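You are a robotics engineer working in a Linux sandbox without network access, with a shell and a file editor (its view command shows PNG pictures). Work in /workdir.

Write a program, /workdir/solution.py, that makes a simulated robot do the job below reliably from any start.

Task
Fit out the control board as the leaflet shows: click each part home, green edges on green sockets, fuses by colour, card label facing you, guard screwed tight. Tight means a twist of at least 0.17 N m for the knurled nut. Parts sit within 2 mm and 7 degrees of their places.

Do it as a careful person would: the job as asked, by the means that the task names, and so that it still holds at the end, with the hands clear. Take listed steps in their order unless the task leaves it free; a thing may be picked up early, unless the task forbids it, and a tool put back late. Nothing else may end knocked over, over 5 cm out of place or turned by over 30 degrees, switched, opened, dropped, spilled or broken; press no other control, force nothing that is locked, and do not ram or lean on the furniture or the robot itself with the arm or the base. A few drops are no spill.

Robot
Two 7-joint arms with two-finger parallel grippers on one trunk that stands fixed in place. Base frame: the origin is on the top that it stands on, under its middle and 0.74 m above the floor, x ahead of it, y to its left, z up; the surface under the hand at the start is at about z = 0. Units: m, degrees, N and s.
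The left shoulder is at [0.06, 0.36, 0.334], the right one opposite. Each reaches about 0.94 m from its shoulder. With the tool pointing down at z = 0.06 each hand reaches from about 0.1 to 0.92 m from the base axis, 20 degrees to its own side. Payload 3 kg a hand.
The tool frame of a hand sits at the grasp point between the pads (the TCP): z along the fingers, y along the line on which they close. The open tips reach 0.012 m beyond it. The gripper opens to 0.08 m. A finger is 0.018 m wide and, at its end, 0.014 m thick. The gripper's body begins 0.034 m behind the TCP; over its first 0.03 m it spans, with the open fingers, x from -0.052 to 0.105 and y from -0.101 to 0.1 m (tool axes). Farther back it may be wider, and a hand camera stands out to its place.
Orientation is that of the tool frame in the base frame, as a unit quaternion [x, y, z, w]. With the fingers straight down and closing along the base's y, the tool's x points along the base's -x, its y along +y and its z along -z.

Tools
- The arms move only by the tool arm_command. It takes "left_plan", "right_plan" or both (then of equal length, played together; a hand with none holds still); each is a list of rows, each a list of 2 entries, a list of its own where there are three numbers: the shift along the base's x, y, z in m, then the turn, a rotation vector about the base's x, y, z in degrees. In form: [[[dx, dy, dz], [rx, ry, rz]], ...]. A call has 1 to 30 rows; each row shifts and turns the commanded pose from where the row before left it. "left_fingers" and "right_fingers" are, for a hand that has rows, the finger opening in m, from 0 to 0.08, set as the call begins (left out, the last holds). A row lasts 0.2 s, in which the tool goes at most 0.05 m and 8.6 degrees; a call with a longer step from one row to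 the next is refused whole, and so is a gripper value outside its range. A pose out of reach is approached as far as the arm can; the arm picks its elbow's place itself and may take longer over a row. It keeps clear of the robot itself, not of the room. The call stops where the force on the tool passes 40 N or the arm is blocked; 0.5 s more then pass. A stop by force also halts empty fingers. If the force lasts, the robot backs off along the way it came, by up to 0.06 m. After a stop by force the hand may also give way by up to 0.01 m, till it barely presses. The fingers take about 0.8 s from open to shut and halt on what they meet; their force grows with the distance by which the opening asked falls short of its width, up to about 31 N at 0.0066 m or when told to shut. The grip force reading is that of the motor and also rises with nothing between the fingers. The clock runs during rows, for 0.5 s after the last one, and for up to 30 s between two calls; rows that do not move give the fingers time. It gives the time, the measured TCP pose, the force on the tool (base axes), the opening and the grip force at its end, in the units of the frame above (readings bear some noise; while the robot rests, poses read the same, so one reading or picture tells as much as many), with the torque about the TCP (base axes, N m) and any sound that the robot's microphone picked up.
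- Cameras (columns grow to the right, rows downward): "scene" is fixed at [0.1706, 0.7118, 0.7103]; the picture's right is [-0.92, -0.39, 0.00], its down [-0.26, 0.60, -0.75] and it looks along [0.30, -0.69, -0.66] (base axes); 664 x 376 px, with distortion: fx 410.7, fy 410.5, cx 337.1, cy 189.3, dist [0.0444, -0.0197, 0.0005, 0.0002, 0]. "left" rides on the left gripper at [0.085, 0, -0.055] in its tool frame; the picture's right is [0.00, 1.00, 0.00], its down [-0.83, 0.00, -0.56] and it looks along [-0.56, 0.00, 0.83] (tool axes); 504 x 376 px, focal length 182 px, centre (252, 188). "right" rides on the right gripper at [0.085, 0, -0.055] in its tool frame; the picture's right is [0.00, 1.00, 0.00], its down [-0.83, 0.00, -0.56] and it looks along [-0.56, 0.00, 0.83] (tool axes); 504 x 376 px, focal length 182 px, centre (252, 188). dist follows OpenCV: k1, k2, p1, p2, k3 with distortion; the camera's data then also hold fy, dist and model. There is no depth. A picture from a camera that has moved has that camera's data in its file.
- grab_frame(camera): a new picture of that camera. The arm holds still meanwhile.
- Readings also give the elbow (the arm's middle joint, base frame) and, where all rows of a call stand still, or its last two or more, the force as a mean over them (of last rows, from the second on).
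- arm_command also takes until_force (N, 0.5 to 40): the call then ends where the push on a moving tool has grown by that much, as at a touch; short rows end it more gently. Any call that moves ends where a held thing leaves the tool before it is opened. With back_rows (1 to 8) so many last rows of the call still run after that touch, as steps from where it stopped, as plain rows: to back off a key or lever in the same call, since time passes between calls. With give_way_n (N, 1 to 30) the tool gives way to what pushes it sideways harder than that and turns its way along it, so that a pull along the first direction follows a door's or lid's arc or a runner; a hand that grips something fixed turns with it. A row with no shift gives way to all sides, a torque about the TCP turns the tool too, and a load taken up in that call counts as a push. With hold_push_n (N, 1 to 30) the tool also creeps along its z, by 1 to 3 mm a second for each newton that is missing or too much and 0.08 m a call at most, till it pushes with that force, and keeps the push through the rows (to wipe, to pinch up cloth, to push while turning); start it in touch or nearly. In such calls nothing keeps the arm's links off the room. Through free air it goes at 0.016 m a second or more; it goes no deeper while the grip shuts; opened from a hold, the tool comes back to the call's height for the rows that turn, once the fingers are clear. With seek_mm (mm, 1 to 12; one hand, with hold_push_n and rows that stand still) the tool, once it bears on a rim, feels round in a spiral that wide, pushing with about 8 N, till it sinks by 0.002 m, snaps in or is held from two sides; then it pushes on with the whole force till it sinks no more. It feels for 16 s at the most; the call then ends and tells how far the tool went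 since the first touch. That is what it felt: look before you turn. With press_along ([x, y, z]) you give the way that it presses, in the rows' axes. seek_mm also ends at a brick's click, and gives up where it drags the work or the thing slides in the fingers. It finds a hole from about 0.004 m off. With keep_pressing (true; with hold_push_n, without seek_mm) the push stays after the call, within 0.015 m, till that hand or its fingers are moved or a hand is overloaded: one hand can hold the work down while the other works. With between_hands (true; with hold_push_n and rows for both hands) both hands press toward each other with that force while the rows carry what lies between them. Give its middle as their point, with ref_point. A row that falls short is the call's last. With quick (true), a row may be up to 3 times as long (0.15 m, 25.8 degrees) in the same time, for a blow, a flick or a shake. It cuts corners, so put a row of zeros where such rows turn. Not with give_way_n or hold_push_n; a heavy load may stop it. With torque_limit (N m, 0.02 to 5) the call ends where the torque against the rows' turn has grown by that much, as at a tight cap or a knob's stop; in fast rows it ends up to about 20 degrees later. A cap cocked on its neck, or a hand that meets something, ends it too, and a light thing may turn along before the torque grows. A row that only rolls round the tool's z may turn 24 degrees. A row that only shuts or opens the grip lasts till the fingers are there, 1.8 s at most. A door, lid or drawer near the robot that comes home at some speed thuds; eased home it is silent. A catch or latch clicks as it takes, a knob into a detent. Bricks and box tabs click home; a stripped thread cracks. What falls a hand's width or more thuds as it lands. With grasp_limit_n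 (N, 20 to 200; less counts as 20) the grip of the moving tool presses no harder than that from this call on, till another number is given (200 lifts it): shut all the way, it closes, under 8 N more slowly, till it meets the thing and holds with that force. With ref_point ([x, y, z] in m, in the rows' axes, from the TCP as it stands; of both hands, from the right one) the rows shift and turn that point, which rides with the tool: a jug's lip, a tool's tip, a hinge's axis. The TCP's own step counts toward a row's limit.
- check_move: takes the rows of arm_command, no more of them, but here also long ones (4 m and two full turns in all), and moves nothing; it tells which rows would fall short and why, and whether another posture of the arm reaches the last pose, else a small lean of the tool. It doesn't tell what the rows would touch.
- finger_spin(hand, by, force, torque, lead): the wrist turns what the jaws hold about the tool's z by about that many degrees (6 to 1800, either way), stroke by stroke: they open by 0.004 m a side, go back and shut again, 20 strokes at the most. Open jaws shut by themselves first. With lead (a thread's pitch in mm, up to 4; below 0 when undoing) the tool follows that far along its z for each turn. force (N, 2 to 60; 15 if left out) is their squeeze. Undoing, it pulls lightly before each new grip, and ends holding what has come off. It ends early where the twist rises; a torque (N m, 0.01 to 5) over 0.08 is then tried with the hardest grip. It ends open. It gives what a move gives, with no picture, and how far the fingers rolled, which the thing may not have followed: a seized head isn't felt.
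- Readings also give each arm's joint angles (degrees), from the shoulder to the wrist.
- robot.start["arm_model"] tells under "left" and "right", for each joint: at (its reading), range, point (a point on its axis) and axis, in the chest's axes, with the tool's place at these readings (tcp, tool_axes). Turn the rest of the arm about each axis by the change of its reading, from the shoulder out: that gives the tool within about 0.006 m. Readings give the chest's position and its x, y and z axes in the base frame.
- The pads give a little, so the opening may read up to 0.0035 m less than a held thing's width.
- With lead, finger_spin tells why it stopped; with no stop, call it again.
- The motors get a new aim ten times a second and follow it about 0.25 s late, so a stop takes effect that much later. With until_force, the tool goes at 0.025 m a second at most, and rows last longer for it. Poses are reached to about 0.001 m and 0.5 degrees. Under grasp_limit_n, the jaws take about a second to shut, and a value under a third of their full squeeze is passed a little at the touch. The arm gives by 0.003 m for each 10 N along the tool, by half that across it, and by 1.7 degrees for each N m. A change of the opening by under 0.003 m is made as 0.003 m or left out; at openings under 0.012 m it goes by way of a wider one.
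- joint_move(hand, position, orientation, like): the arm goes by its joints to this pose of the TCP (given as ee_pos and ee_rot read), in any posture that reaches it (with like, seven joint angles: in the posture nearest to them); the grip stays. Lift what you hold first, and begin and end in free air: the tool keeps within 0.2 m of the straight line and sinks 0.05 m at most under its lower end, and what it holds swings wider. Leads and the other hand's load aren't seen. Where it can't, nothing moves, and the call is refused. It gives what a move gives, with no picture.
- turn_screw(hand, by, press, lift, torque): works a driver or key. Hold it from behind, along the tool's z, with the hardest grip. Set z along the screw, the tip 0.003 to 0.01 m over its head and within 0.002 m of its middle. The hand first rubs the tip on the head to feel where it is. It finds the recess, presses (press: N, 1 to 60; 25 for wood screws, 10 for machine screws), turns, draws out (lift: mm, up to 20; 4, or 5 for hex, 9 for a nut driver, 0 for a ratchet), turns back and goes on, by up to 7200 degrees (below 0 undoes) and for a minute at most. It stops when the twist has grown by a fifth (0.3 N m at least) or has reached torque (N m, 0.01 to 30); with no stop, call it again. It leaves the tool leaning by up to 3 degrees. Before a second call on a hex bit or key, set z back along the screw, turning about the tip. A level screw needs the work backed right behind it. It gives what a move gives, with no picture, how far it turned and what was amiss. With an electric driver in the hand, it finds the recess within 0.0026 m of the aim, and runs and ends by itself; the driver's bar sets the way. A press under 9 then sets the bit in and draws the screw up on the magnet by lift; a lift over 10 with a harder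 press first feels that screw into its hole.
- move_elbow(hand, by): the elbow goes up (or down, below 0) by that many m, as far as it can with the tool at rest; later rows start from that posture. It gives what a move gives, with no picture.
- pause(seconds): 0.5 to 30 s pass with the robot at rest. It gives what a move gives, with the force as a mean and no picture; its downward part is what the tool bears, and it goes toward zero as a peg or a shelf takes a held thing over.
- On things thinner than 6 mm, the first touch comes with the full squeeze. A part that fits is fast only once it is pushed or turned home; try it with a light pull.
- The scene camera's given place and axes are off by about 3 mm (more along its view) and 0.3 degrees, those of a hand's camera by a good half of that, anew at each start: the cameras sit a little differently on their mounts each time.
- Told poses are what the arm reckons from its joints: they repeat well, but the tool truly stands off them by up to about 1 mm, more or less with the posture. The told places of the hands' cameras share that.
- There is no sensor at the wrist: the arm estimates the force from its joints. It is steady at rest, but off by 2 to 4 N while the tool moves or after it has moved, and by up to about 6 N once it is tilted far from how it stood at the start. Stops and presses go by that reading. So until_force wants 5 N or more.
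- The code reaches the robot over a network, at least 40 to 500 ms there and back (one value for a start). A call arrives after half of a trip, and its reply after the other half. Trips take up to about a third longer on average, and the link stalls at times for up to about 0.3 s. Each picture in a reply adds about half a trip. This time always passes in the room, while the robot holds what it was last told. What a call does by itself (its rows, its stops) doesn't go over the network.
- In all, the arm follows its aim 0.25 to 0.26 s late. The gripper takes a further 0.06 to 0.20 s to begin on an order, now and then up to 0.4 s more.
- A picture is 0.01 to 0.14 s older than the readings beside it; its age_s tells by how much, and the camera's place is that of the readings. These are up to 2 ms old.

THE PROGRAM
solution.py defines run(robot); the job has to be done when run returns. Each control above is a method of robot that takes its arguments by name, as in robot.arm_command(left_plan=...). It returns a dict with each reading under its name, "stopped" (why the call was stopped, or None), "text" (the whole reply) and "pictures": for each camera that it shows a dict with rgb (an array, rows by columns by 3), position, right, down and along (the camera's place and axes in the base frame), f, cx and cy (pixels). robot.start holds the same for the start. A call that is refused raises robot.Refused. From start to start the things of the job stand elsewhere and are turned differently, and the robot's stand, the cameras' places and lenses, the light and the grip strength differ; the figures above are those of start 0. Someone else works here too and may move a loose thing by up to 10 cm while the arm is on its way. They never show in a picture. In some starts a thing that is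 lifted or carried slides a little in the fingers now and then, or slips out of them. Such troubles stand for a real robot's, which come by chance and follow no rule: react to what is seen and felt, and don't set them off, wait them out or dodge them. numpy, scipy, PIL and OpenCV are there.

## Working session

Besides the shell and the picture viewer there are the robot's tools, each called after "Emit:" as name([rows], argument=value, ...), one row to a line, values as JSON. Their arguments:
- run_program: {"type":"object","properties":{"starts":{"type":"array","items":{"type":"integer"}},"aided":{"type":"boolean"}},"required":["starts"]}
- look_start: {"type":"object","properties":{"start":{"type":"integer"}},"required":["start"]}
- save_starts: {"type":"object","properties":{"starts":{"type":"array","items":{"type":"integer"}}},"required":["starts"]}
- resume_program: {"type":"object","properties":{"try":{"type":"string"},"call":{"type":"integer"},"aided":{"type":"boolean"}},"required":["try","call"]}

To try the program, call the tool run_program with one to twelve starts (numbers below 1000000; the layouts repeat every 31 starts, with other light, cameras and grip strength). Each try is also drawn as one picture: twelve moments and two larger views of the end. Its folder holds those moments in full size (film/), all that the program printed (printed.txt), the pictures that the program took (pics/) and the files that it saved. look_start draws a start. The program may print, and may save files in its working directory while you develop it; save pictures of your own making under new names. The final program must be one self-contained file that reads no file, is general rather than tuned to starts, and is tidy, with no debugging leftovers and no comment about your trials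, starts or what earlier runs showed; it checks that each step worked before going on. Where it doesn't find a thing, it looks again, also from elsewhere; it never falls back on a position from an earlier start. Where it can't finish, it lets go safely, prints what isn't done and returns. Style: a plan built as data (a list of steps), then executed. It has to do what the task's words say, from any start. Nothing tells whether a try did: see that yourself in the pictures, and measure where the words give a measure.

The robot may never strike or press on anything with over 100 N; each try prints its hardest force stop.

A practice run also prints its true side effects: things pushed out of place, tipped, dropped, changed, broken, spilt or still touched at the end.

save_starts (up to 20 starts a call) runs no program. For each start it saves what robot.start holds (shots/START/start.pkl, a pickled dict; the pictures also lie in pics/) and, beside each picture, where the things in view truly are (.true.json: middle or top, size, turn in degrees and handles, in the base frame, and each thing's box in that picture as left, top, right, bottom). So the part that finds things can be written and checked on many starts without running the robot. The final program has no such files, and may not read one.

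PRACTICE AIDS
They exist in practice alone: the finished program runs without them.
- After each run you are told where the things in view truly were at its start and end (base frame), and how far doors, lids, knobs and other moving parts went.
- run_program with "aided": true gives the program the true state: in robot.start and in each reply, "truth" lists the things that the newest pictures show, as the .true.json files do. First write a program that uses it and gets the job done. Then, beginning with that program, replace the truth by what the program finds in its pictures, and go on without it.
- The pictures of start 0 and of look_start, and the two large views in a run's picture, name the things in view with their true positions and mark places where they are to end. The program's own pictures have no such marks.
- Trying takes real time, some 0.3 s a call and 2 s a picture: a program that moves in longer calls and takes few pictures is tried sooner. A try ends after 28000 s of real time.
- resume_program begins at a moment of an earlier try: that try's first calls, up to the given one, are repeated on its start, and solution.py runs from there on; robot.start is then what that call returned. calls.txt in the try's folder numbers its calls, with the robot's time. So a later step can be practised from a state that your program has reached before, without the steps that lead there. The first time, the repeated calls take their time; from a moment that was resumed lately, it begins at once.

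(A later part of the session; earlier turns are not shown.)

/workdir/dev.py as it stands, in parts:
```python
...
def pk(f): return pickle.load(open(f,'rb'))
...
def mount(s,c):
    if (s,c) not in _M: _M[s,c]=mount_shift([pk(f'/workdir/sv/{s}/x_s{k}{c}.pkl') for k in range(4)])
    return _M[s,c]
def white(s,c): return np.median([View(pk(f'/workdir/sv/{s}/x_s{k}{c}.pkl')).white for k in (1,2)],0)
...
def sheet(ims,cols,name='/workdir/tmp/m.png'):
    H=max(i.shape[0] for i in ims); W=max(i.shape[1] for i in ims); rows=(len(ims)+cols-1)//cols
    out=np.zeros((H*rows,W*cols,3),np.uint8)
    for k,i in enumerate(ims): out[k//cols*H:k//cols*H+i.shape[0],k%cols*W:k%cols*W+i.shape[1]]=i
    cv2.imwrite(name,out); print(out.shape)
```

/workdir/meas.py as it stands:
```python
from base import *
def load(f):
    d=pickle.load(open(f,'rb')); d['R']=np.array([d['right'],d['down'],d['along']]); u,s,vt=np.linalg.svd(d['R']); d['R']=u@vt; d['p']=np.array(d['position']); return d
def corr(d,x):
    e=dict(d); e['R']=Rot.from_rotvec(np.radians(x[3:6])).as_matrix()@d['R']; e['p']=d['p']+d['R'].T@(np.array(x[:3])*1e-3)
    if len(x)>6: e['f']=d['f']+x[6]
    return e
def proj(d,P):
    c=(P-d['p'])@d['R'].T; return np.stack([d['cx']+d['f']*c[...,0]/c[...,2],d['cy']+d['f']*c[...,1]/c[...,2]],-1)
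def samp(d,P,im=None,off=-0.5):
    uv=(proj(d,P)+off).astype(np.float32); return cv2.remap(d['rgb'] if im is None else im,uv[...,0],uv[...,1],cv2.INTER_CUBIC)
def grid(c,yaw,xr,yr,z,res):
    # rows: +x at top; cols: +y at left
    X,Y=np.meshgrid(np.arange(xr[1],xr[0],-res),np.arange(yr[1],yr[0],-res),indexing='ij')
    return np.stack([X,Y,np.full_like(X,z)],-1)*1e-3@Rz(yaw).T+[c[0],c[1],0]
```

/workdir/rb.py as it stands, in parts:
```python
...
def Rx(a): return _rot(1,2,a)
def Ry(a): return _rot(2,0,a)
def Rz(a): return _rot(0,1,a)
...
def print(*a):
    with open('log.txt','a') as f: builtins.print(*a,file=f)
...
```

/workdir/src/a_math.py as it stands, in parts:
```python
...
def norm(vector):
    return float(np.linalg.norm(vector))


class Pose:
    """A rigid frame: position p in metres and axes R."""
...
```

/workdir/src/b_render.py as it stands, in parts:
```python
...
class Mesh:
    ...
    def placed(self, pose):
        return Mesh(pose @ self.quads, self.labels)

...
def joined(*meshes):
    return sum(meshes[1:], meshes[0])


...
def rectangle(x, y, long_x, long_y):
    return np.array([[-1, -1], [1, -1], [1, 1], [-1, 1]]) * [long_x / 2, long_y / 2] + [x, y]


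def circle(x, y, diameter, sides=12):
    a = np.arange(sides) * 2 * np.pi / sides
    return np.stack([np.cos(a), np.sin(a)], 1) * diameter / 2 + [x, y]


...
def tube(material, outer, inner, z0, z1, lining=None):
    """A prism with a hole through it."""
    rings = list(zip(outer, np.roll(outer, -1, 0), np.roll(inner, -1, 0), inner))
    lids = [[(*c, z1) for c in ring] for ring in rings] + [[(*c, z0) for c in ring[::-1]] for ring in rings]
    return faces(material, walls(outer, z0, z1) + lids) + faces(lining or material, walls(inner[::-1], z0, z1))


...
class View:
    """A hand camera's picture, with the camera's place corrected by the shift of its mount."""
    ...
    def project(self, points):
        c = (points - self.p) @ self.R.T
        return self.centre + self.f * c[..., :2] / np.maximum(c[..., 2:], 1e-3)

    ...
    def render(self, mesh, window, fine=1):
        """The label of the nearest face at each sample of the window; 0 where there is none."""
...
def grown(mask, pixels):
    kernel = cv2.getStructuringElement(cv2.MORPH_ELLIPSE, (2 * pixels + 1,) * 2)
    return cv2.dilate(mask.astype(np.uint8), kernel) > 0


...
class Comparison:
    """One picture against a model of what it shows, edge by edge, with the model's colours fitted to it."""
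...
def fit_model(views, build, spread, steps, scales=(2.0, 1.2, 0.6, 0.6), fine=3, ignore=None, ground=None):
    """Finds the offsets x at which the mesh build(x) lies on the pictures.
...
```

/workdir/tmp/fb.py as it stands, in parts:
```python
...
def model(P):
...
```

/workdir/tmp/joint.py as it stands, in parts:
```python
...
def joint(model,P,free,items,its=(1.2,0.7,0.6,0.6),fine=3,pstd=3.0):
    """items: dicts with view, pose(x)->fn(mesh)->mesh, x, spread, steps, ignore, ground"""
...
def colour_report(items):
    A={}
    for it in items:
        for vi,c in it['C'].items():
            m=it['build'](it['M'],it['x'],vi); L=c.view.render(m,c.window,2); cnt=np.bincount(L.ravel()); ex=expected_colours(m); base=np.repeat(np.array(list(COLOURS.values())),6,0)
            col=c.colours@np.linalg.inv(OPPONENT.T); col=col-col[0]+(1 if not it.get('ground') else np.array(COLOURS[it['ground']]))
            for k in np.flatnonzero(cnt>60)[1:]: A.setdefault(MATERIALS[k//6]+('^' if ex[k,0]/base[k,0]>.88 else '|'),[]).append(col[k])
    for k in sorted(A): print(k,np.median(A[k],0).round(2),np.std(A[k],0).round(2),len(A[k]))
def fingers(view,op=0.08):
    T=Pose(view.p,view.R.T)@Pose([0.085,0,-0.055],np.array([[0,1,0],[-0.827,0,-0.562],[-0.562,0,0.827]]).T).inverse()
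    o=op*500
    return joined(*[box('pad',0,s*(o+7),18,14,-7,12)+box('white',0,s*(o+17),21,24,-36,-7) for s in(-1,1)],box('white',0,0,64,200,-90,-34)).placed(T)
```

```bash
cd /workdir; cat > src/c_models.py <<'EOF'


# ---------------------------------------------------------------- the things (millimetres, z up from the table)

def socket(material, x, y, outer, inner, top, sides=None):
    inside, outside = rectangle(x, y, *inner), rectangle(x, y, *outer)
    body = tube(sides or material, outside, inside, 14.2, top - 0.2) + box('slot', x, y, *inner, 14.2, 15.2)
    return body + tube(material, outside, inside, top - 0.2, top)


def socket_pair(x, y, apart):
    return joined(*[socket(colour, x, y + side * apart / 2, (23.5, 5.5), (20.2, 2.2), 22.2)
                    for colour, side in (('green', 1), ('black', -1))])


DRIVER_YS = [-56.7, -28.35, 0.0, 28.35, 56.7]
FRONT_X, MODULE_Y, BLUE_Y, YELLOW_Y, CARD_Y, POST_Y = -58.9, -8.1, 72.6, 38.3, -62.8, 85.5
BOARD_MIDDLE = np.array([-28.5, 0, 14.2]) * MM
BOARD = joined(
    box('white', -29, 0, 135.4, 210.8, 0, 2.8), box('red', -28.5, 0, 120.6, 197.2, 12.6, 14.2),
    box('black', -29.6, -29.2, 13.8, 13.8, 14.2, 15.6), box('white', -30.7, -47.3, 4, 10, 14.2, 17.7),
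    *[socket_pair(0, y, 12.8) + rod('steel', 23.9, y, 7.2, 14.2, 19.4) for y in DRIVER_YS],
    socket_pair(FRONT_X, MODULE_Y, 23.1),
    socket('blue', FRONT_X, BLUE_Y, (9.8, 24.2), (2.8, 16.7), 23),
    socket('yellow', FRONT_X, YELLOW_Y, (9.8, 24.2), (2.8, 16.7), 23),
    socket('white', FRONT_X, CARD_Y, (8.2, 30.5), (4.5, 27.5), 27.6, sides='mirror'),
    *[rod('mirror', 0, y, 10.2, 14.2, 45.8, 6) + rod('brass', 0, y, 10.2, 45.8, 46, 6) + rod('steel', 0, y, 5, 46, 62)
      + box('white', -29, y / POST_Y * 116.5, 23, 22.2, 0, 2.8) for y in (-POST_Y, POST_Y)])
EOF
cat > tmp/px.py <<'EOF'
exec(open('/workdir/tmp/joint.py').read())
out=[]
for s in range(31):
    V=View(pk(f'sv/{s}/x_s1r.pkl'),mount(s,'r'),white(s,'r')); 
    t=[x for x in pk(f'sv/{s}/x_s1l.pkl')['truth']]
    # grid guess
    best=None
    for gx in (0.243,0.293,0.343):
        for gy in np.arange(-0.0095,0.25,0.05):
            c=Comparison(V,BOARD.placed(Pose([gx,gy,0])),1.0,1)
            if c.usable and (best is None or c.explained/c.energy>best[0]): best=(c.explained/c.energy,gx,gy)
    c=np.array([best[1],best[2],0]); row=[]
    for n in('s1l','s1r','s2l','s2r','bl'):
        v=View(pk(f'sv/{s}/x_{n}.pkl'),mount(s,n[-1]),white(s,n[-1]))
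        x,sh,_=fit_model([v],lambda x:BOARD.placed(Pose(c+[x[0]*MM,x[1]*MM,0])),[5,5],[.7,.7],scales=(1.2,.7,.6),fine=2,ignore=fingers)
        row.append([*x,sh,v.p[1]-c[1]])
    out.append(row); print(s,np.round(best,3),np.round(row,1)[:,:3].ravel(),flush=True)
    np.save(f'sv/{s}/board.npy',c)
out=np.array(out); print(np.median(out,0)); print(out.std(0))
EOF
time python tmp/px.py | tail -22
```

```text
19 [0.681 0.343 0.19 ] [-0.7  1.   0.6 -0.6 -0.   0.6  0.9  0.4  0.6 -0.2  0.7  0.4  0.   0.4  0.6]
20 [ 0.576  0.343 -0.01 ] [ 0.3 -1.1  0.7  1.7 -0.3  0.6  1.1 -1.3  0.6  2.  -0.3  0.5  0.7 -0.1  0.6]
21 [0.495 0.343 0.091] [ 0.3 -0.2  0.7  2.7 -0.8  0.7  1.2 -0.5  0.6  2.8 -0.7  0.6  0.7  0.3  0.6]
22 [0.703 0.343 0.19 ] [0.5 0.4 0.6 1.1 0.4 0.7 1.6 0.6 0.6 1.3 0.8 0.5 0.3 0.3 0.6]
23 [0.628 0.343 0.091] [-0.9 -0.5  0.7  1.9 -0.   0.7  0.  -0.7  0.6  1.7  0.8  0.6 -0.1  0.5  0.6]
24 [ 0.635  0.343 -0.01 ] [-0.9 -0.3  0.7 -0.8  0.4  0.6  0.4 -1.1  0.6  0.4  0.3  0.6  0.2  0.3  0.6]
25 [ 0.571  0.343 -0.01 ] [ 0.8  0.4  0.7  1.4  0.3  0.6  0.6  0.   0.6  1.9 -0.2  0.6  0.2  0.2  0.6]
26 [0.672 0.343 0.04 ] [ 0.1  0.7  0.6  1.1  0.4  0.7  0.5  0.2  0.5  1.4 -0.1  0.6  0.3  0.6  0.6]
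27 [ 0.641  0.343 -0.01 ] [ 0.8 -2.7  0.7  0.8  0.8  0.6  1.8 -2.5  0.6  0.9  0.8  0.6  0.9 -0.6  0.7]
28 [0.736 0.343 0.14 ] [-0.2  0.5  0.6  0.5  0.2  0.7  0.5  0.3  0.5  0.8 -0.5  0.6 -0.3  0.4  0.6]
29 [ 0.554  0.343 -0.01 ] [ 1.2 -1.6  0.6  1.6  0.6  0.6  1.6 -1.9  0.6  1.9  0.4  0.6  0.7 -0.3  0.7]
30 [0.752 0.343 0.091] [ 0.9 -0.2  0.7  0.6  0.   0.7  1.1 -0.5  0.6  1.   0.3  0.6  0.5  0.2  0.7]
[[ 0.112 -0.221  0.684  0.061]
 [ 0.971  0.084  0.672 -0.239]
 [ 0.805 -0.44   0.59   0.062]
 [ 1.404  0.061  0.562 -0.239]
 [ 0.345  0.288  0.64  -0.006]]
[[0.798 0.864 0.047 0.068]
 [0.997 0.712 0.042 0.068]
 [0.579 0.757 0.052 0.068]
 [0.83  0.683 0.049 0.068]
 [0.346 0.324 0.035 0.004]]
real	0m33.483s
user	1m4.014s
sys	0m0.499s
```

```bash
cd /workdir; cat >> dev.py <<'EOF'
def hand_of(d):
    return min(('left','right'),key=lambda h:norm(np.array(d['reads'][h+'_ee_pos'])-d['position']))
def vw(f,s=2):
    d=pk(f); c=hand_of(d)[0]; return View(d,mount(s,c),white(s,c))
def tcp_of(f):
    d=pk(f); h=hand_of(d); return Pose(d['reads'][h+'_ee_pos'],Rotation.from_quat(d['reads'][h+'_ee_rot']).as_matrix()),d['reads'][h+'_opening']
def zoomat(v,p,r,size=380):
    c=v.project(np.array(p,float)); k=v.f*r/((np.array(p)-v.p)@v.R[2]); A=np.array([[2*k/size,0,c[0]-k-.5],[0,2*k/size,c[1]-k-.5]])
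    im=cv2.warpAffine(v.image,A,(size,size),flags=cv2.INTER_CUBIC|cv2.WARP_INVERSE_MAP)
    return np.clip(im*140,0,255).astype(np.uint8)[:,:,::-1].copy()
EOF
cat > tmp/z1.py <<'EOF'
exec(open('/workdir/dev.py').read())
ims=[]
for n,p,r in [('d0',(0.238,0.29,.008),.022),('d2',(0.238,0.29,.008),.022),('e0',None,.022),('f0',None,.02),('f1',None,.02),('g0',None,.02),('w0',None,.028),('w1',None,.028),('x0',None,.028),('n0',None,.022)]:
    f=f'runs/007_start2/x_{n}.pkl'; v=vw(f); T=pk(f)['truth']
    nm={'d':'step','e':'step','f':'fuse','g':'fuse','w':'wire','x':'wire','n':'knur'}[n[0]]
    t=min([t for t in T if t['name'].startswith(nm)],key=lambda t:norm(t['centre']-v.p)); print(n,t['centre'],t['yaw'],v.p,v.project(np.array(t['centre'])))
    ims.append(zoomat(v,t['centre'],r))
for f in ('009_start2/x_b2','009_start2/x_a1'):
    f=f'runs/{f}.pkl'; v=vw(f); T,op=tcp_of(f); ims.append(zoomat(v,T@[0,0,.012],.025)); print(f,op)
sheet(ims,4)
EOF
python tmp/z1.py; ls runs/009_start2/*.pkl runs/01[01]*/*.pkl | xargs -n1 basename | tr '\n' ' '
```

```text
d0 [0.13, -0.122, 0.008] -101.0 [ 0.124 -0.122  0.081] [255.09   85.118]
d2 [0.13, -0.122, 0.008] -101.0 [ 0.125 -0.117  0.083] [252.618  89.375]
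e0 [0.13, -0.122, 0.008] -101.0 [ 0.115 -0.121  0.098] [255.054 155.719]
f0 [0.368, -0.259, 0.002] -117.0 [ 0.369 -0.252  0.078] [257.508  85.422]
f1 [0.368, -0.259, 0.002] -117.0 [ 0.362 -0.257  0.078] [255.014  83.982]
g0 [0.323, -0.207, 0.002] 125.0 [ 0.319 -0.212  0.084] [256.321  83.171]
w0 [0.427, 0.214, 0.007] 22.0 [0.433 0.203 0.088] [255.643 100.628]
w1 [0.427, 0.214, 0.007] 22.0 [0.437 0.22  0.088] [256.715  99.548]
x0 [0.427, 0.214, 0.007] 22.0 [0.376 0.192 0.092] [255.205 184.525]
n0 [0.226, -0.175, 0.007] 178.0 [ 0.224 -0.146  0.088] [256.325 140.267]
runs/009_start2/x_b2.pkl 0.0124
runs/009_start2/x_a1.pkl 0.02
(1140, 1520, 3)
x_a0.pkl x_a1.pkl x_a2.pkl x_a3.pkl x_a4.pkl x_a5.pkl x_b0.pkl x_b1.pkl x_b2.pkl x_b3.pkl x_b4.pkl x_b5.pkl x_b6.pkl x_b7.pkl x_b8.pkl x_b5.pkl x_b6.pkl x_b7.pkl x_b8.pkl x_b5.pkl x_b7.pkl x_b8.pkl 
```

View /workdir/tmp/m.png

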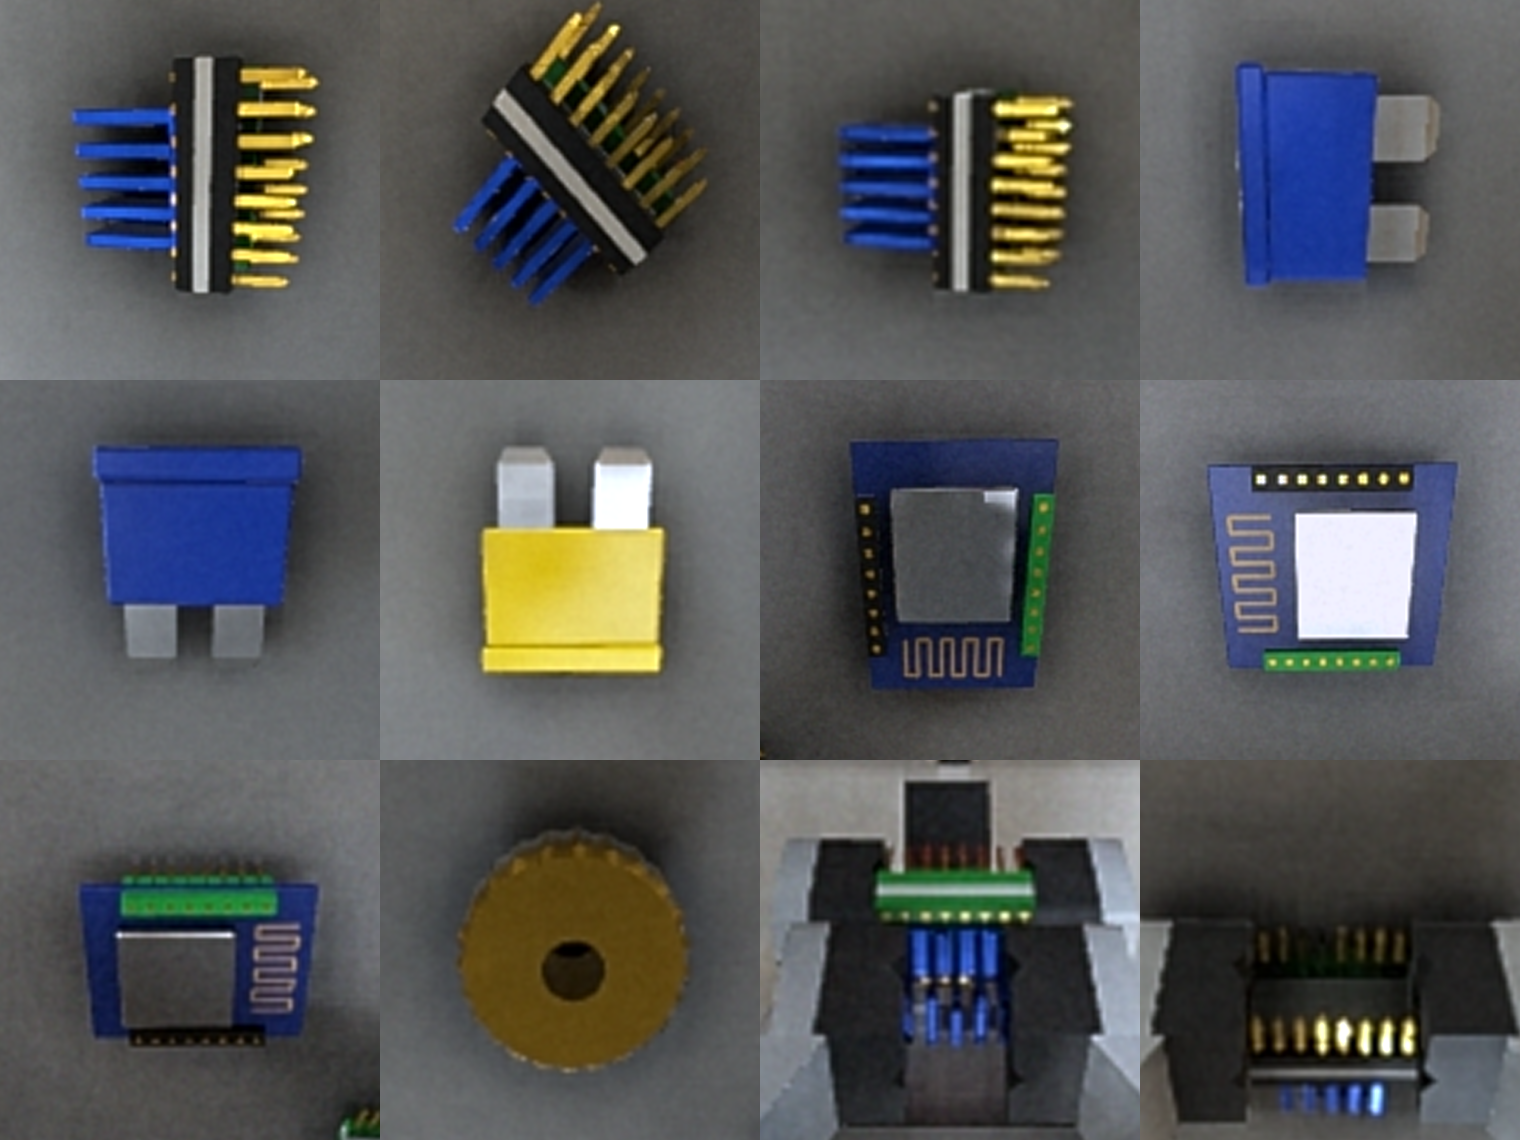

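```bash
cd /workdir; cat > tmp/z2.py <<'EOF'
exec(open('/workdir/dev.py').read())
ims=[]
def tr(s,nm):
    for n in('s1r','s2r','s0r','s3r','s1l','s2l'):
        for t in pk(f'sv/{s}/x_{n}.pkl')['truth']:
            if t['name'].startswith(nm): return t
for s,n in((10,'s2r'),(24,'s2r'),(24,'s3r'),(2,'s2r')):
    ims.append(zoomat(vw(f'sv/{s}/x_{n}.pkl',s),tr(s,'slot')['centre'],.085))
for f,nm,r in (('007_start2/x_u0','driver g',.06),('007_start2/x_u1','driver g',.1),('007_start2/x_v0','driver g',.1),('012_start2/x_c0','mem',.05),('006_start2/x_b6','slot',.085),('006_start2/x_b5','slot',.085)):
    f=f'runs/{f}.pkl'; t=tr(2,nm); ims.append(zoomat(vw(f),t['centre'],r))
for f in ('012_start2/x_c6','012_start2/x_f6'):
    f=f'runs/{f}.pkl'; v=vw(f); T,op=tcp_of(f); ims.append(zoomat(v,T@[0,0,.018],.03)); print(f,op)
sheet(ims,4)
EOF
python tmp/z2.py
```

```text
runs/012_start2/x_c6.pkl 0.0016
runs/012_start2/x_f6.pkl 0.0044
(1140, 1520, 3)
```

View /workdir/tmp/m.png

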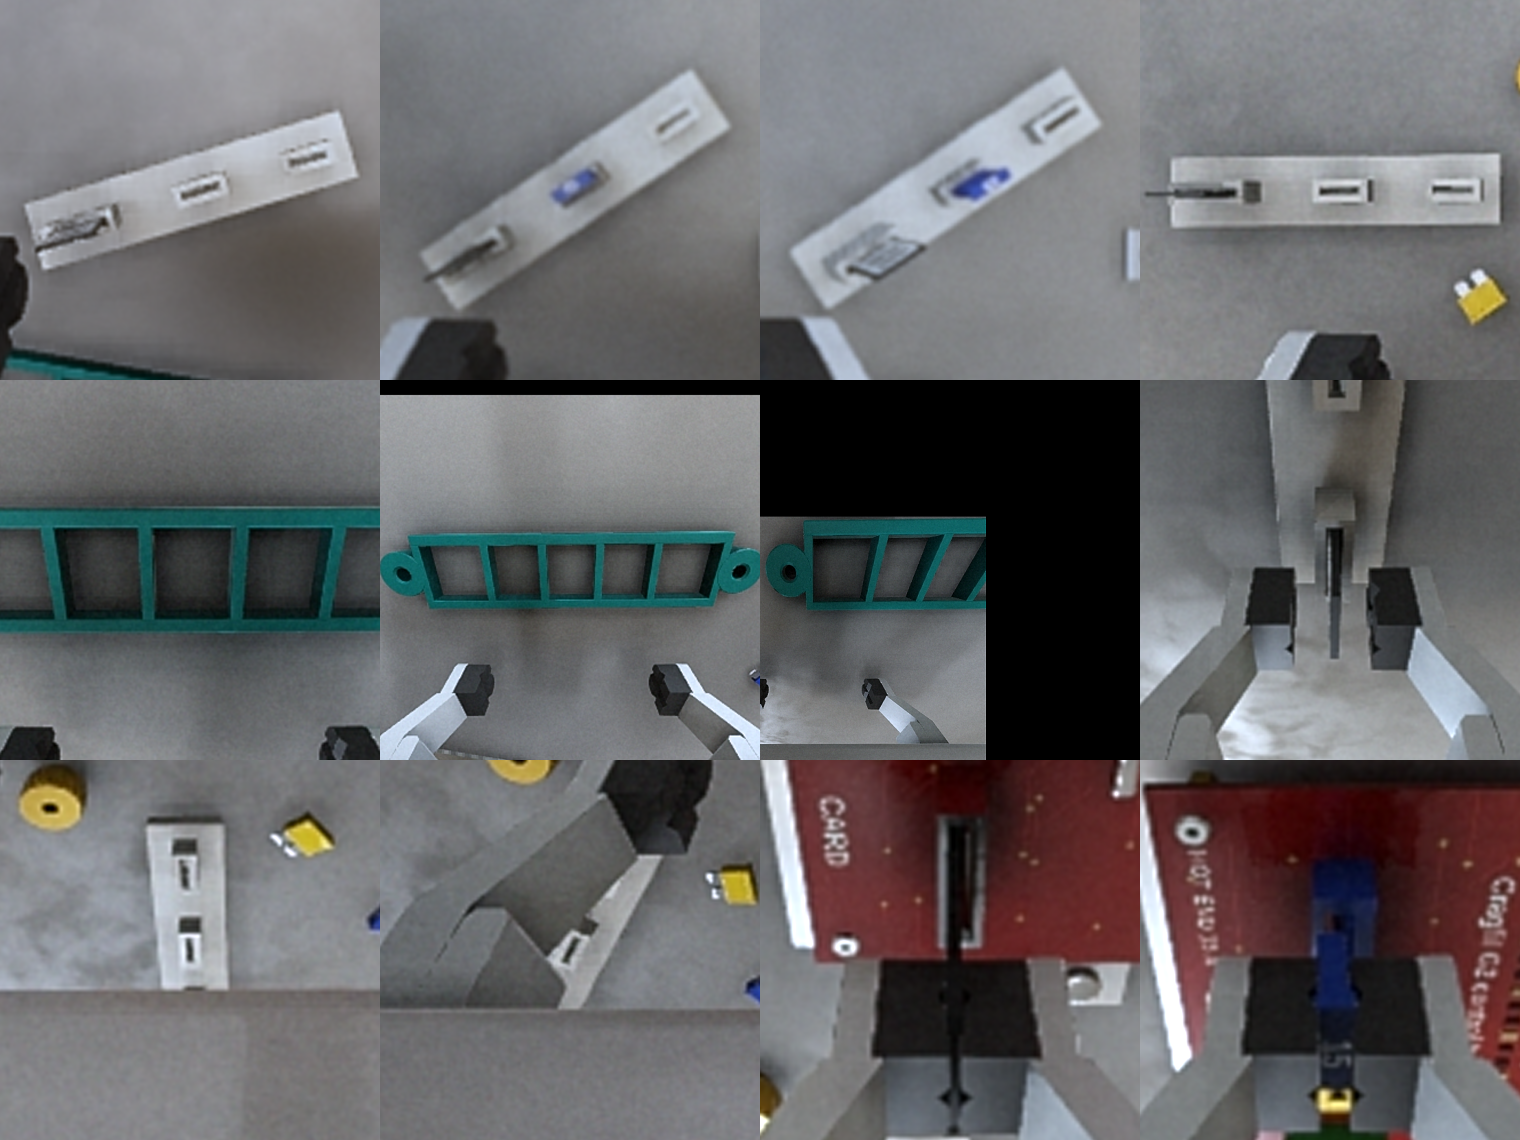

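```bash
cd /workdir; cat > tmp/fp.py <<'EOF'
exec(open('/workdir/tmp/joint.py').read())
from types import SimpleNamespace as NS
def rails(p,apart):
    m=[]
    for c,s in(('green',-1),('black',1)):
        x=s*apart/2; m+=[box(c,x,0,2.54,p.hl,6,8.5),box(c,x,0,p.uw,p.hl,10.1,p.uz)]+[box('pin',x,(i-3.5)*2.54,p.pw,p.pw,p.p0,6) for i in range(8)]
    return joined(*m)
def driver(P):
    p=NS(**P); return joined(rails(p,12.7),box('grey',0,0,15.2,p.hl,8.5,10.1),box('blue',0,0,p.fx,4*p.fp+p.ft,10.1,p.bz),*[box('blue',0,i*p.fp,p.fx,p.ft,p.bz,p.top) for i in range(-2,3)])
def module(P):
    p=NS(**P); return joined(rails(p,22.9),box('navy',0,0,p.bx,p.by,8.5,10.1),box('steel',0,p.sy,p.sx,p.sl,10.1,p.top))
def fuse(P,c='blue'):
    p=NS(**P); return joined(box(c,0,0,p.bw,p.bt,p.z1,p.z2),box(c,0,0,p.cw,p.ct,p.z2,p.top),*[box('steel',s*p.lx,0,p.lw,.8,0,p.z1) for s in(-1,1)])
def nut(P):
    p=NS(**P); return tube('brass',circle(0,0,p.d,16),circle(0,0,p.h,16),0,p.top)
def guard(P):
    p=NS(**P); return joined(*[box('teal',0,s*(p.w-p.t)/2,p.l,p.t,0,10) for s in(-1,1)],*[box('teal',s*(p.l-p.e)/2,0,p.e,p.w-2*p.t,0,10) for s in(-1,1)],*[box('teal',k*28.35,0,p.r,p.w-2*p.t,0,10) for k in(-1.5,-.5,.5,1.5)],*[tube('teal',circle(s*p.ex,0,p.ed),circle(s*p.ex,0,p.eh),p.e0,p.ez) for s in(-1,1)])
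def rack(P):
    p=NS(**P); so=lambda x,a,b,c,d,z: tube('white',rectangle(x,0,a,b),rectangle(x,0,c,d),p.z,z,'slot')
    return joined(box('white',0,0,p.l,p.w,0,p.z),so(0,p.fa,p.fb,p.fc,p.fd,p.fz),so(-p.s,p.fa,p.fb,p.fc,p.fd,p.fz),so(p.s,p.ca,p.cb,p.cc,p.cd,p.cz),
      box('black',p.s,0,24,2.1,p.c0,p.c0+32),box('label',p.s,-1.1,p.lw,.1,p.c0+p.l0,p.c0+p.l1))
def tr(s,nm):
    o=[]
    for n in('s1r','s2r','s0r','s3r','s1l','s2l','s0l','s3l'):
        for t in pk(f'sv/{s}/x_{n}.pkl')['truth']:
            if t['name'].startswith(nm) and not any(t['centre']==u['centre'] for u in o): o.append(t)
    return o
def item(files,t,rest,s=2,sp=(1.5,1.5,.5,3,1)):
    V=[vw(f+'.pkl',s) for f in files]; n=len(V)
    def build(M,x,vi): return M.placed(Pose(np.array(t['centre'])+MM*(x[:3]+np.r_[x[5+2*vi:7+2*vi],0]),Rz(t['yaw']+x[3])@Ry(x[4]))@rest)
    return dict(views=V,x=np.zeros(5+2*n),spread=list(sp)+[.7]*2*n,steps=[.3,.3,.3,1.5,1.5]+[.3]*2*n,build=build,ignore=fingers,uses=lambda i,vi:i<5 or (i-5)//2==vi)
R7='runs/007_start2/x_'
def near(nm,p): return min(tr(2,nm),key=lambda t:norm(np.array(t['centre'][:2])-p))
def go(model,P,items,its=(2,1.2,.7,.6,.6,.6),zoom=4):
    joint(model,P,[],items,its=(2,2,1.2),fine=2) if 0 else None
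    joint(model,dict(P),list(P)[:1],items,its=(2.5,2,1.2),fine=2,pstd=.01)
    P=joint(model,P,list(P),items,its=its[1:],fine=4,pstd=1.5); M=model(P)
    for it in items: it['M']=M; print(it['x'].round(1))
    colour_report(items)
    return [np.hstack([cv2.resize(a,(190,190*a.shape[0]//a.shape[1]))[:230] for a in side(v,it['build'](M,it['x'],i),zoom)[1:]]) for it in items[:2] for i,v in enumerate(it['views'])]
if __name__=='__main__':
  ims=[]
  ims+=go(driver,dict(hl=20.3,uw=2.54,uz=11.6,pw=1,p0=0,fx=9,fp=2.8,ft=1.2,bz=13,top=23.5),[item([R7+'d0',R7+'d2',R7+'e0'],near('step',(.13,-.12)),Pose(R=Ry(105)@Rz(180))@at(0,0,-12))])
  ims+=go(module,dict(hl=20.3,uw=2.54,uz=11.6,pw=1,p0=0,bx=25.5,by=32,sy=-2,sx=16,sl=17,top=13.5),[item([R7+'w0',R7+'w1',R7+'x0'],near('wire',(0,0)),at(0,0,-7))])
  FR=Pose(R=Rx(87))@at(0,0,-10)
  ims+=go(fuse,dict(bw=18,bt=4,z1=6.5,z2=17.5,cw=19,ct=5,top=20,lx=4.6,lw=5.2),[item([R7+'f0',R7+'f1'],near('fuse',(.368,-.259)),FR)])
  ims+=go(lambda P:fuse(P,'yellow'),dict(bw=18,bt=4,z1=6.5,z2=17.5,cw=19,ct=5,top=20,lx=4.6,lw=5.2),[item([R7+'g0'],near('fuse',(.323,-.2)),FR)])
  ims+=go(nut,dict(d=25,h=6.5,top=14),[item([R7+'n0']+[f'runs/006_start2/x_b{i}' for i in (0,1,6)],near('knur',(.226,-.175)),at(0,0,-7))])
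  ims+=go(guard,dict(w=38,t=4,l=153,e=4,r=3,ex=85.5,ed=22,eh=7,e0=0,ez=10),[item([R7+'u0',R7+'u1',R7+'v0'],near('driver g',(0,0)),at(0,0,-5),sp=(1.5,1.5,.5,1,.1))],zoom=1)
  sheet(ims,4)
EOF
time python tmp/fp.py | grep -v maxstep
```

```text
{'hl': 20.3}
{'hl': 20.72, 'uw': 4.12, 'uz': 11.77, 'pw': 1.01, 'p0': 0.08, 'fx': 9.52, 'fp': 2.97, 'ft': 1.48, 'bz': 13.06, 'top': 24.04}
[-0.3  0.6  0.5  0.2  0.8  0.7 -0.1 -0.3  0.3 -0.4 -0.1]
black^ [0.67 0.71 0.73] [0.12 0.14 0.16] 3
black| [0.8  0.84 0.82] [0.16 0.11 0.07] 3
blue^ [0.95 1.14 1.66] [0.03 0.19 0.6 ] 3
blue| [0.88 0.92 1.09] [0.09 0.14 0.24] 3
green^ [0.71 0.87 0.78] [0.33 0.24 0.11] 3
green| [1.17 1.27 1.01] [0.37 0.24 0.1 ] 2
grey^ [1.64 1.65 1.64] [0.14 0.16 0.17] 3
grey| [1.23 1.23 1.25] [0. 0. 0.] 1
pin^ [1.58 1.46 1.1 ] [0.93 0.83 0.41] 3
pin| [0.9  0.87 0.75] [0.33 0.3  0.26] 4
{'hl': 20.3}
{'hl': 20.46, 'uw': 2.8, 'uz': 12.34, 'pw': 2.33, 'p0': 0.44, 'bx': 26.05, 'by': 32.14, 'sy': -3.03, 'sx': 16.02, 'sl': 15.95, 'top': 12.79}
[-0.1  0.5  0.5  0.4 -0.6 -0.5  0.1 -0.1 -0.7  0.5  0.7]
black^ [0.7  0.69 0.67] [0.12 0.12 0.12] 3
black| [0.59 0.66 0.81] [0.04 0.   0.1 ] 2
green^ [0.91 1.36 0.98] [0.04 0.04 0.04] 3
green| [0.46 0.76 0.76] [0.18 0.25 0.12] 3
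navy^ [0.73 0.79 1.04] [0.05 0.04 0.04] 3
navy| [0.69 0.74 1.  ] [0. 0. 0.] 1
pin| [0.92 0.82 0.78] [0. 0. 0.] 1
steel^ [1.31 1.35 1.49] [0.36 0.36 0.42] 3
steel| [0.3  0.31 0.4 ] [0.2  0.21 0.3 ] 2
{'bw': 18.01}
{'bw': 18.32, 'bt': 3.33, 'z1': 6.03, 'z2': 16.81, 'cw': 19.32, 'ct': 4.98, 'top': 19.11, 'lx': 4.78, 'lw': 5.45}
[-0.2  0.7  0.3 -0.2  0.9  0.5 -0.1 -0.5  0.2]
blue^ [0.79 0.93 1.45] [0.04 0.04 0.01] 2
steel^ [1.38 1.39 1.38] [0.   0.01 0.02] 2
{'bw': 18.0}
{'bw': 18.51, 'bt': 2.9, 'z1': 6.33, 'z2': 16.95, 'cw': 19.11, 'ct': 6.57, 'top': 19.46, 'lx': 4.82, 'lw': 5.55}
[-0.1  0.1 -0.2  0.1 -0.1 -0.   0. ]
steel^ [1.9  1.95 2.07] [0. 0. 0.] 1
yellow^ [2.12 2.   1.19] [0. 0. 0.] 1
yellow| [ 1.07  0.85 -0.35] [0. 0. 0.] 1
{'d': 25.0}
{'d': 23.63, 'h': 6.39, 'top': 15.92}
[ 0.7  2.1  0.5  0.6  0.8 -0.4 -0.5  0.5  0.1 -0.5  0.4  0.5  0.5]
brass^ [1.47 1.28 0.78] [0.2  0.19 0.11] 4
brass| [0.72 0.64 0.53] [0.11 0.12 0.16] 10
{'w': 37.97}
{'w': 38.1, 't': 4.8, 'l': 155.59, 'e': 3.84, 'r': 3.85, 'ex': 86.23, 'ed': 23.64, 'eh': 7.51, 'e0': 0.2, 'ez': 9.29}
[ 0.7 -0.  -1.1  0.5 -0.1  0.1 -0.6 -0.9  0.6  1.  -0. ]
teal^ [0.7  1.14 1.13] [0.03 0.03 0.03] 3
teal| [0.7  0.82 0.81] [0.1  0.11 0.11] 11
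(880, 1520, 3)
real	0m11.940s
user	0m15.730s
sys	0m0.286s
```

View /workdir/tmp/m.png

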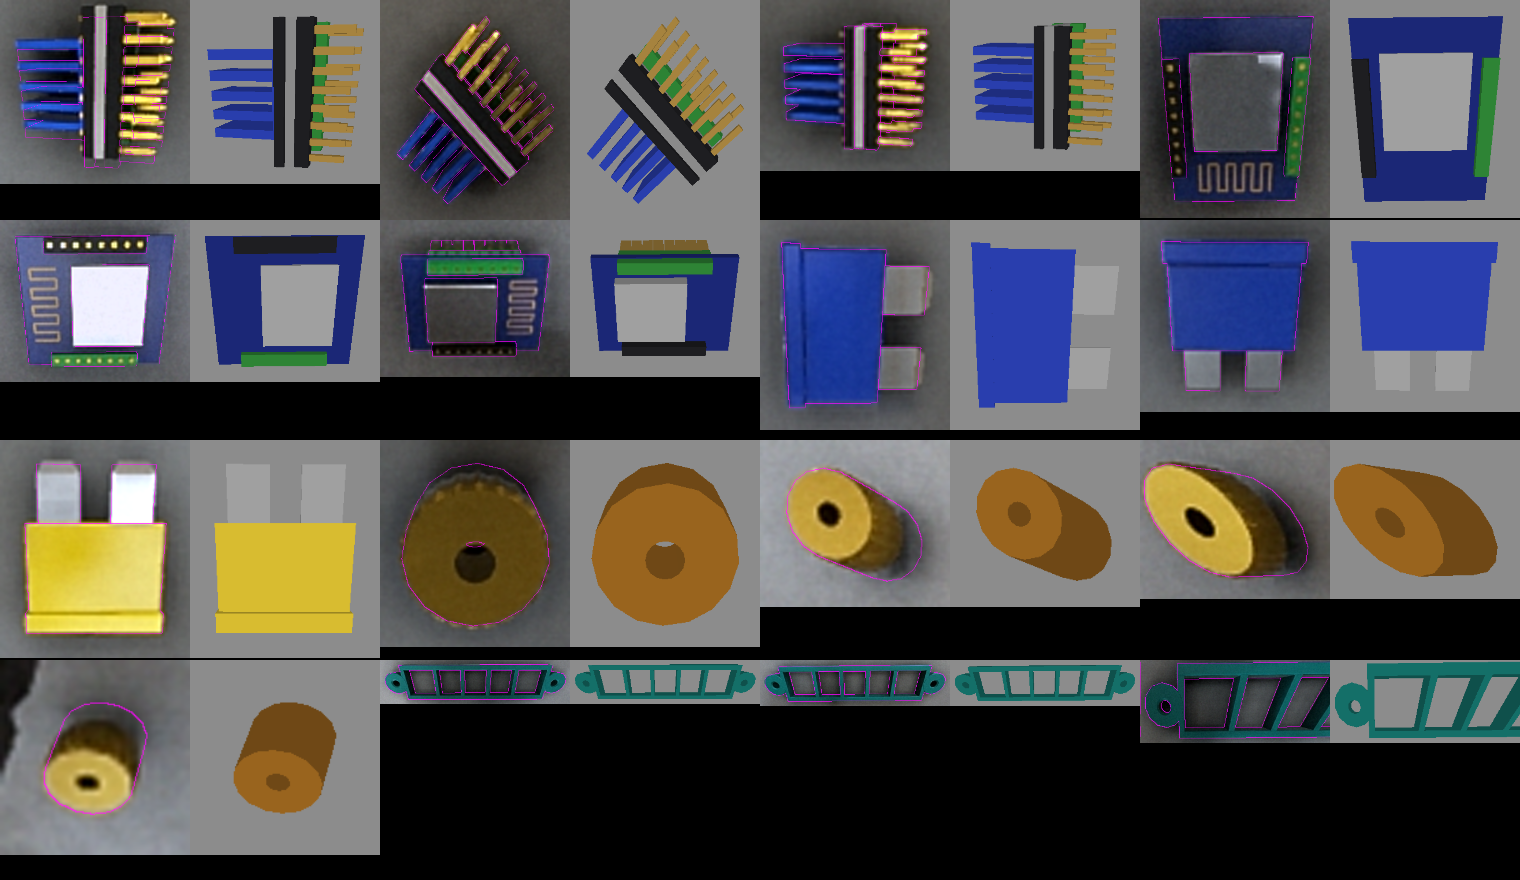

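```bash
cd /workdir; cat > tmp/fr.py <<'EOF'
__name__='x'
exec(open('/workdir/tmp/fp.py').read())
items=[]
for s in (10,2,12,20,27,29,21,19,26,6,9,14):
    t=tr(s,'slot')[0]; fs=[f'sv/{s}/x_{n}' for n in('s2r','s3r','s1r')]
    if s==2: fs=['runs/006_start2/x_b0','runs/006_start2/x_top']+fs
    items.append(item(fs,t,at(0,0,-9),s,sp=(1,1,.3,1,.1)))
ims=go(rack,dict(l=150,w=32,z=4,s=50,fa=24,fb=10,fc=17,fd=3,fz=13,ca=31,cb=9,cc=27,cd=4,cz=18,c0=5,lw=20,l0=8,l1=30),items,zoom=3)
sheet(ims,4,'tmp/m1.png')
# leaflet: rectify on candidate planes
from meas import grid
for s in (4,14,7):
    t=tr(s,'leaf')[0]; print(t)
acc={}
for top in (-20,0,20,40,60,80,96):
    I=[];Wt=[]
    for s in range(0,31,2):
        t=tr(s,'leaf')[0]; T=Pose([*t['centre'][:2],0],Rz(t['yaw']+90))
        a,y=np.meshgrid(np.linspace(1.1,-.1,160),np.linspace(240,-240,200),indexing='ij')
        G=T@(np.stack([-96.5+a*(top+96.5),y,a*265],-1)*MM)
        for n in('s1l','s1r','s0l'):
            v=vw(f'sv/{s}/x_{n}.pkl',s); uv=(v.project(G)-.5).astype(np.float32); im=v.image.copy(); im[grown(v.render(fingers(v),((0,0)*np.ones(2,int),v.size))>0,5)]=np.nan
            I.append(cv2.remap(im,uv[...,0],uv[...,1],cv2.INTER_LINEAR,borderValue=[np.nan]*3))
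        for c in('left','right','scene')[:2]:
            d=pk(f'shots/{s}/start.pkl')['pictures'][c]; v=View(d,mount(s,c[0]),white(s,c[0])); uv=(v.project(G)-.5).astype(np.float32); im=v.image.copy(); im[grown(v.render(fingers(v),((0,0)*np.ones(2,int),v.size))>0,5)]=np.nan
            I.append(cv2.remap(im,uv[...,0],uv[...,1],cv2.INTER_LINEAR,borderValue=[np.nan]*3))
    m=np.nan_to_num(np.nanmedian(I,0)); acc[top]=m; print(top,np.abs(np.diff(m[40:150],axis=0)).mean())
sheet([cv2.resize(np.clip(m*160,0,255).astype(np.uint8)[:,:,::-1],None,fx=1.9,fy=1.9) for m in acc.values()],4,'tmp/m2.png')
a=cv2.imread('tmp/m1.png');b=cv2.imread('tmp/m2.png'); cv2.imwrite('tmp/m.png',np.vstack([a,b]))
EOF
time python tmp/fr.py 2>&1| grep -v "maxstep\|^\[\|Warn\|nanmedian"; grep -h -i "check\|would" runs/*/log.txt runs/*/printed.txt | cut -c1-700 | head -5
```

```text
{'l': 150.0}
{'l': 149.44, 'w': 31.56, 'z': 4.77, 's': 50.66, 'fa': 17.73, 'fb': 10.74, 'fc': 19.32, 'fd': 1.77, 'fz': 12.5, 'ca': 32.41, 'cb': 9.66, 'cc': 25.56, 'cd': 3.7, 'cz': 17.93, 'c0': 4.33, 'lw': 22.21, 'l0': 8.58, 'l1': 32.25}
black^ [0.43 0.39 0.36] [0.26 0.28 0.3 ] 26
black| [0.42 0.42 0.39] [0.23 0.24 0.25] 32
label| [1.14 1.14 1.15] [0.16 0.16 0.16] 5
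slot| [0.27 0.25 0.18] [0.23 0.24 0.27] 26
white^ [1.55 1.62 1.67] [0.08 0.07 0.07] 37
white| [0.99 1.   1.01] [0.15 0.16 0.18] 58
(260, 1520, 3)
{'name': 'leaflet', 'centre': [0.526, 0.19, 0.133], 'size': [0.42, 0.193, 0.265], 'yaw': -90.0, 'tilt': 0, 'foot_top_z': [0.0, 0.265]}
{'name': 'leaflet', 'centre': [0.546, 0.155, 0.133], 'size': [0.42, 0.193, 0.265], 'yaw': -90.0, 'tilt': 0, 'foot_top_z': [0.0, 0.265]}
{'name': 'leaflet', 'centre': [0.56, 0.101, 0.133], 'size': [0.42, 0.193, 0.265], 'yaw': -90.0, 'tilt': 0, 'foot_top_z': [0.0, 0.265]}
-20 0.03324878
0 0.03597128
20 0.040378448
40 0.04601269
60 0.049036555
80 0.046420354
96 0.046033558
(608, 1520, 3)
CHK [0.115, -0.2, 0.125] 0.5158970355987549 {'stopped': None, 'left hand would fall short': 'row 9, 10 (row 9: the arm would meet the other arm; short by 0.004 m and 1.0 degrees; no clear posture reaches the last pose from here; it does with the tool turned by [-12.0, -8.0, 0.0] degrees about the base axes)', 'pictures': {}} left hand would fall short: row 9, 10 (row 9: the arm would meet the other arm; short by 0.004 m and 1.0 degrees; no clear posture reaches the last pose from here; it does with the tool turned by [-12.0, -8.0, 0.0] degrees about the base axes)
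CHK [0.05, 0.08, 0.02] 0.46370434761047363 {'stopped': None, 'left hand would fall short': "row 10 (row 10: the arm would meet the robot's body; short by 0.017 m and 0.0 degrees; no clear posture reaches the last pose from here)", 'pictures': {}} left hand would fall short: row 10 (row 10: the arm would meet the robot's body; short by 0.017 m and 0.0 degrees; no clear posture reaches the last pose from here)
real	0m29.003s
user	0m38.646s
sys	0m0.940s
```

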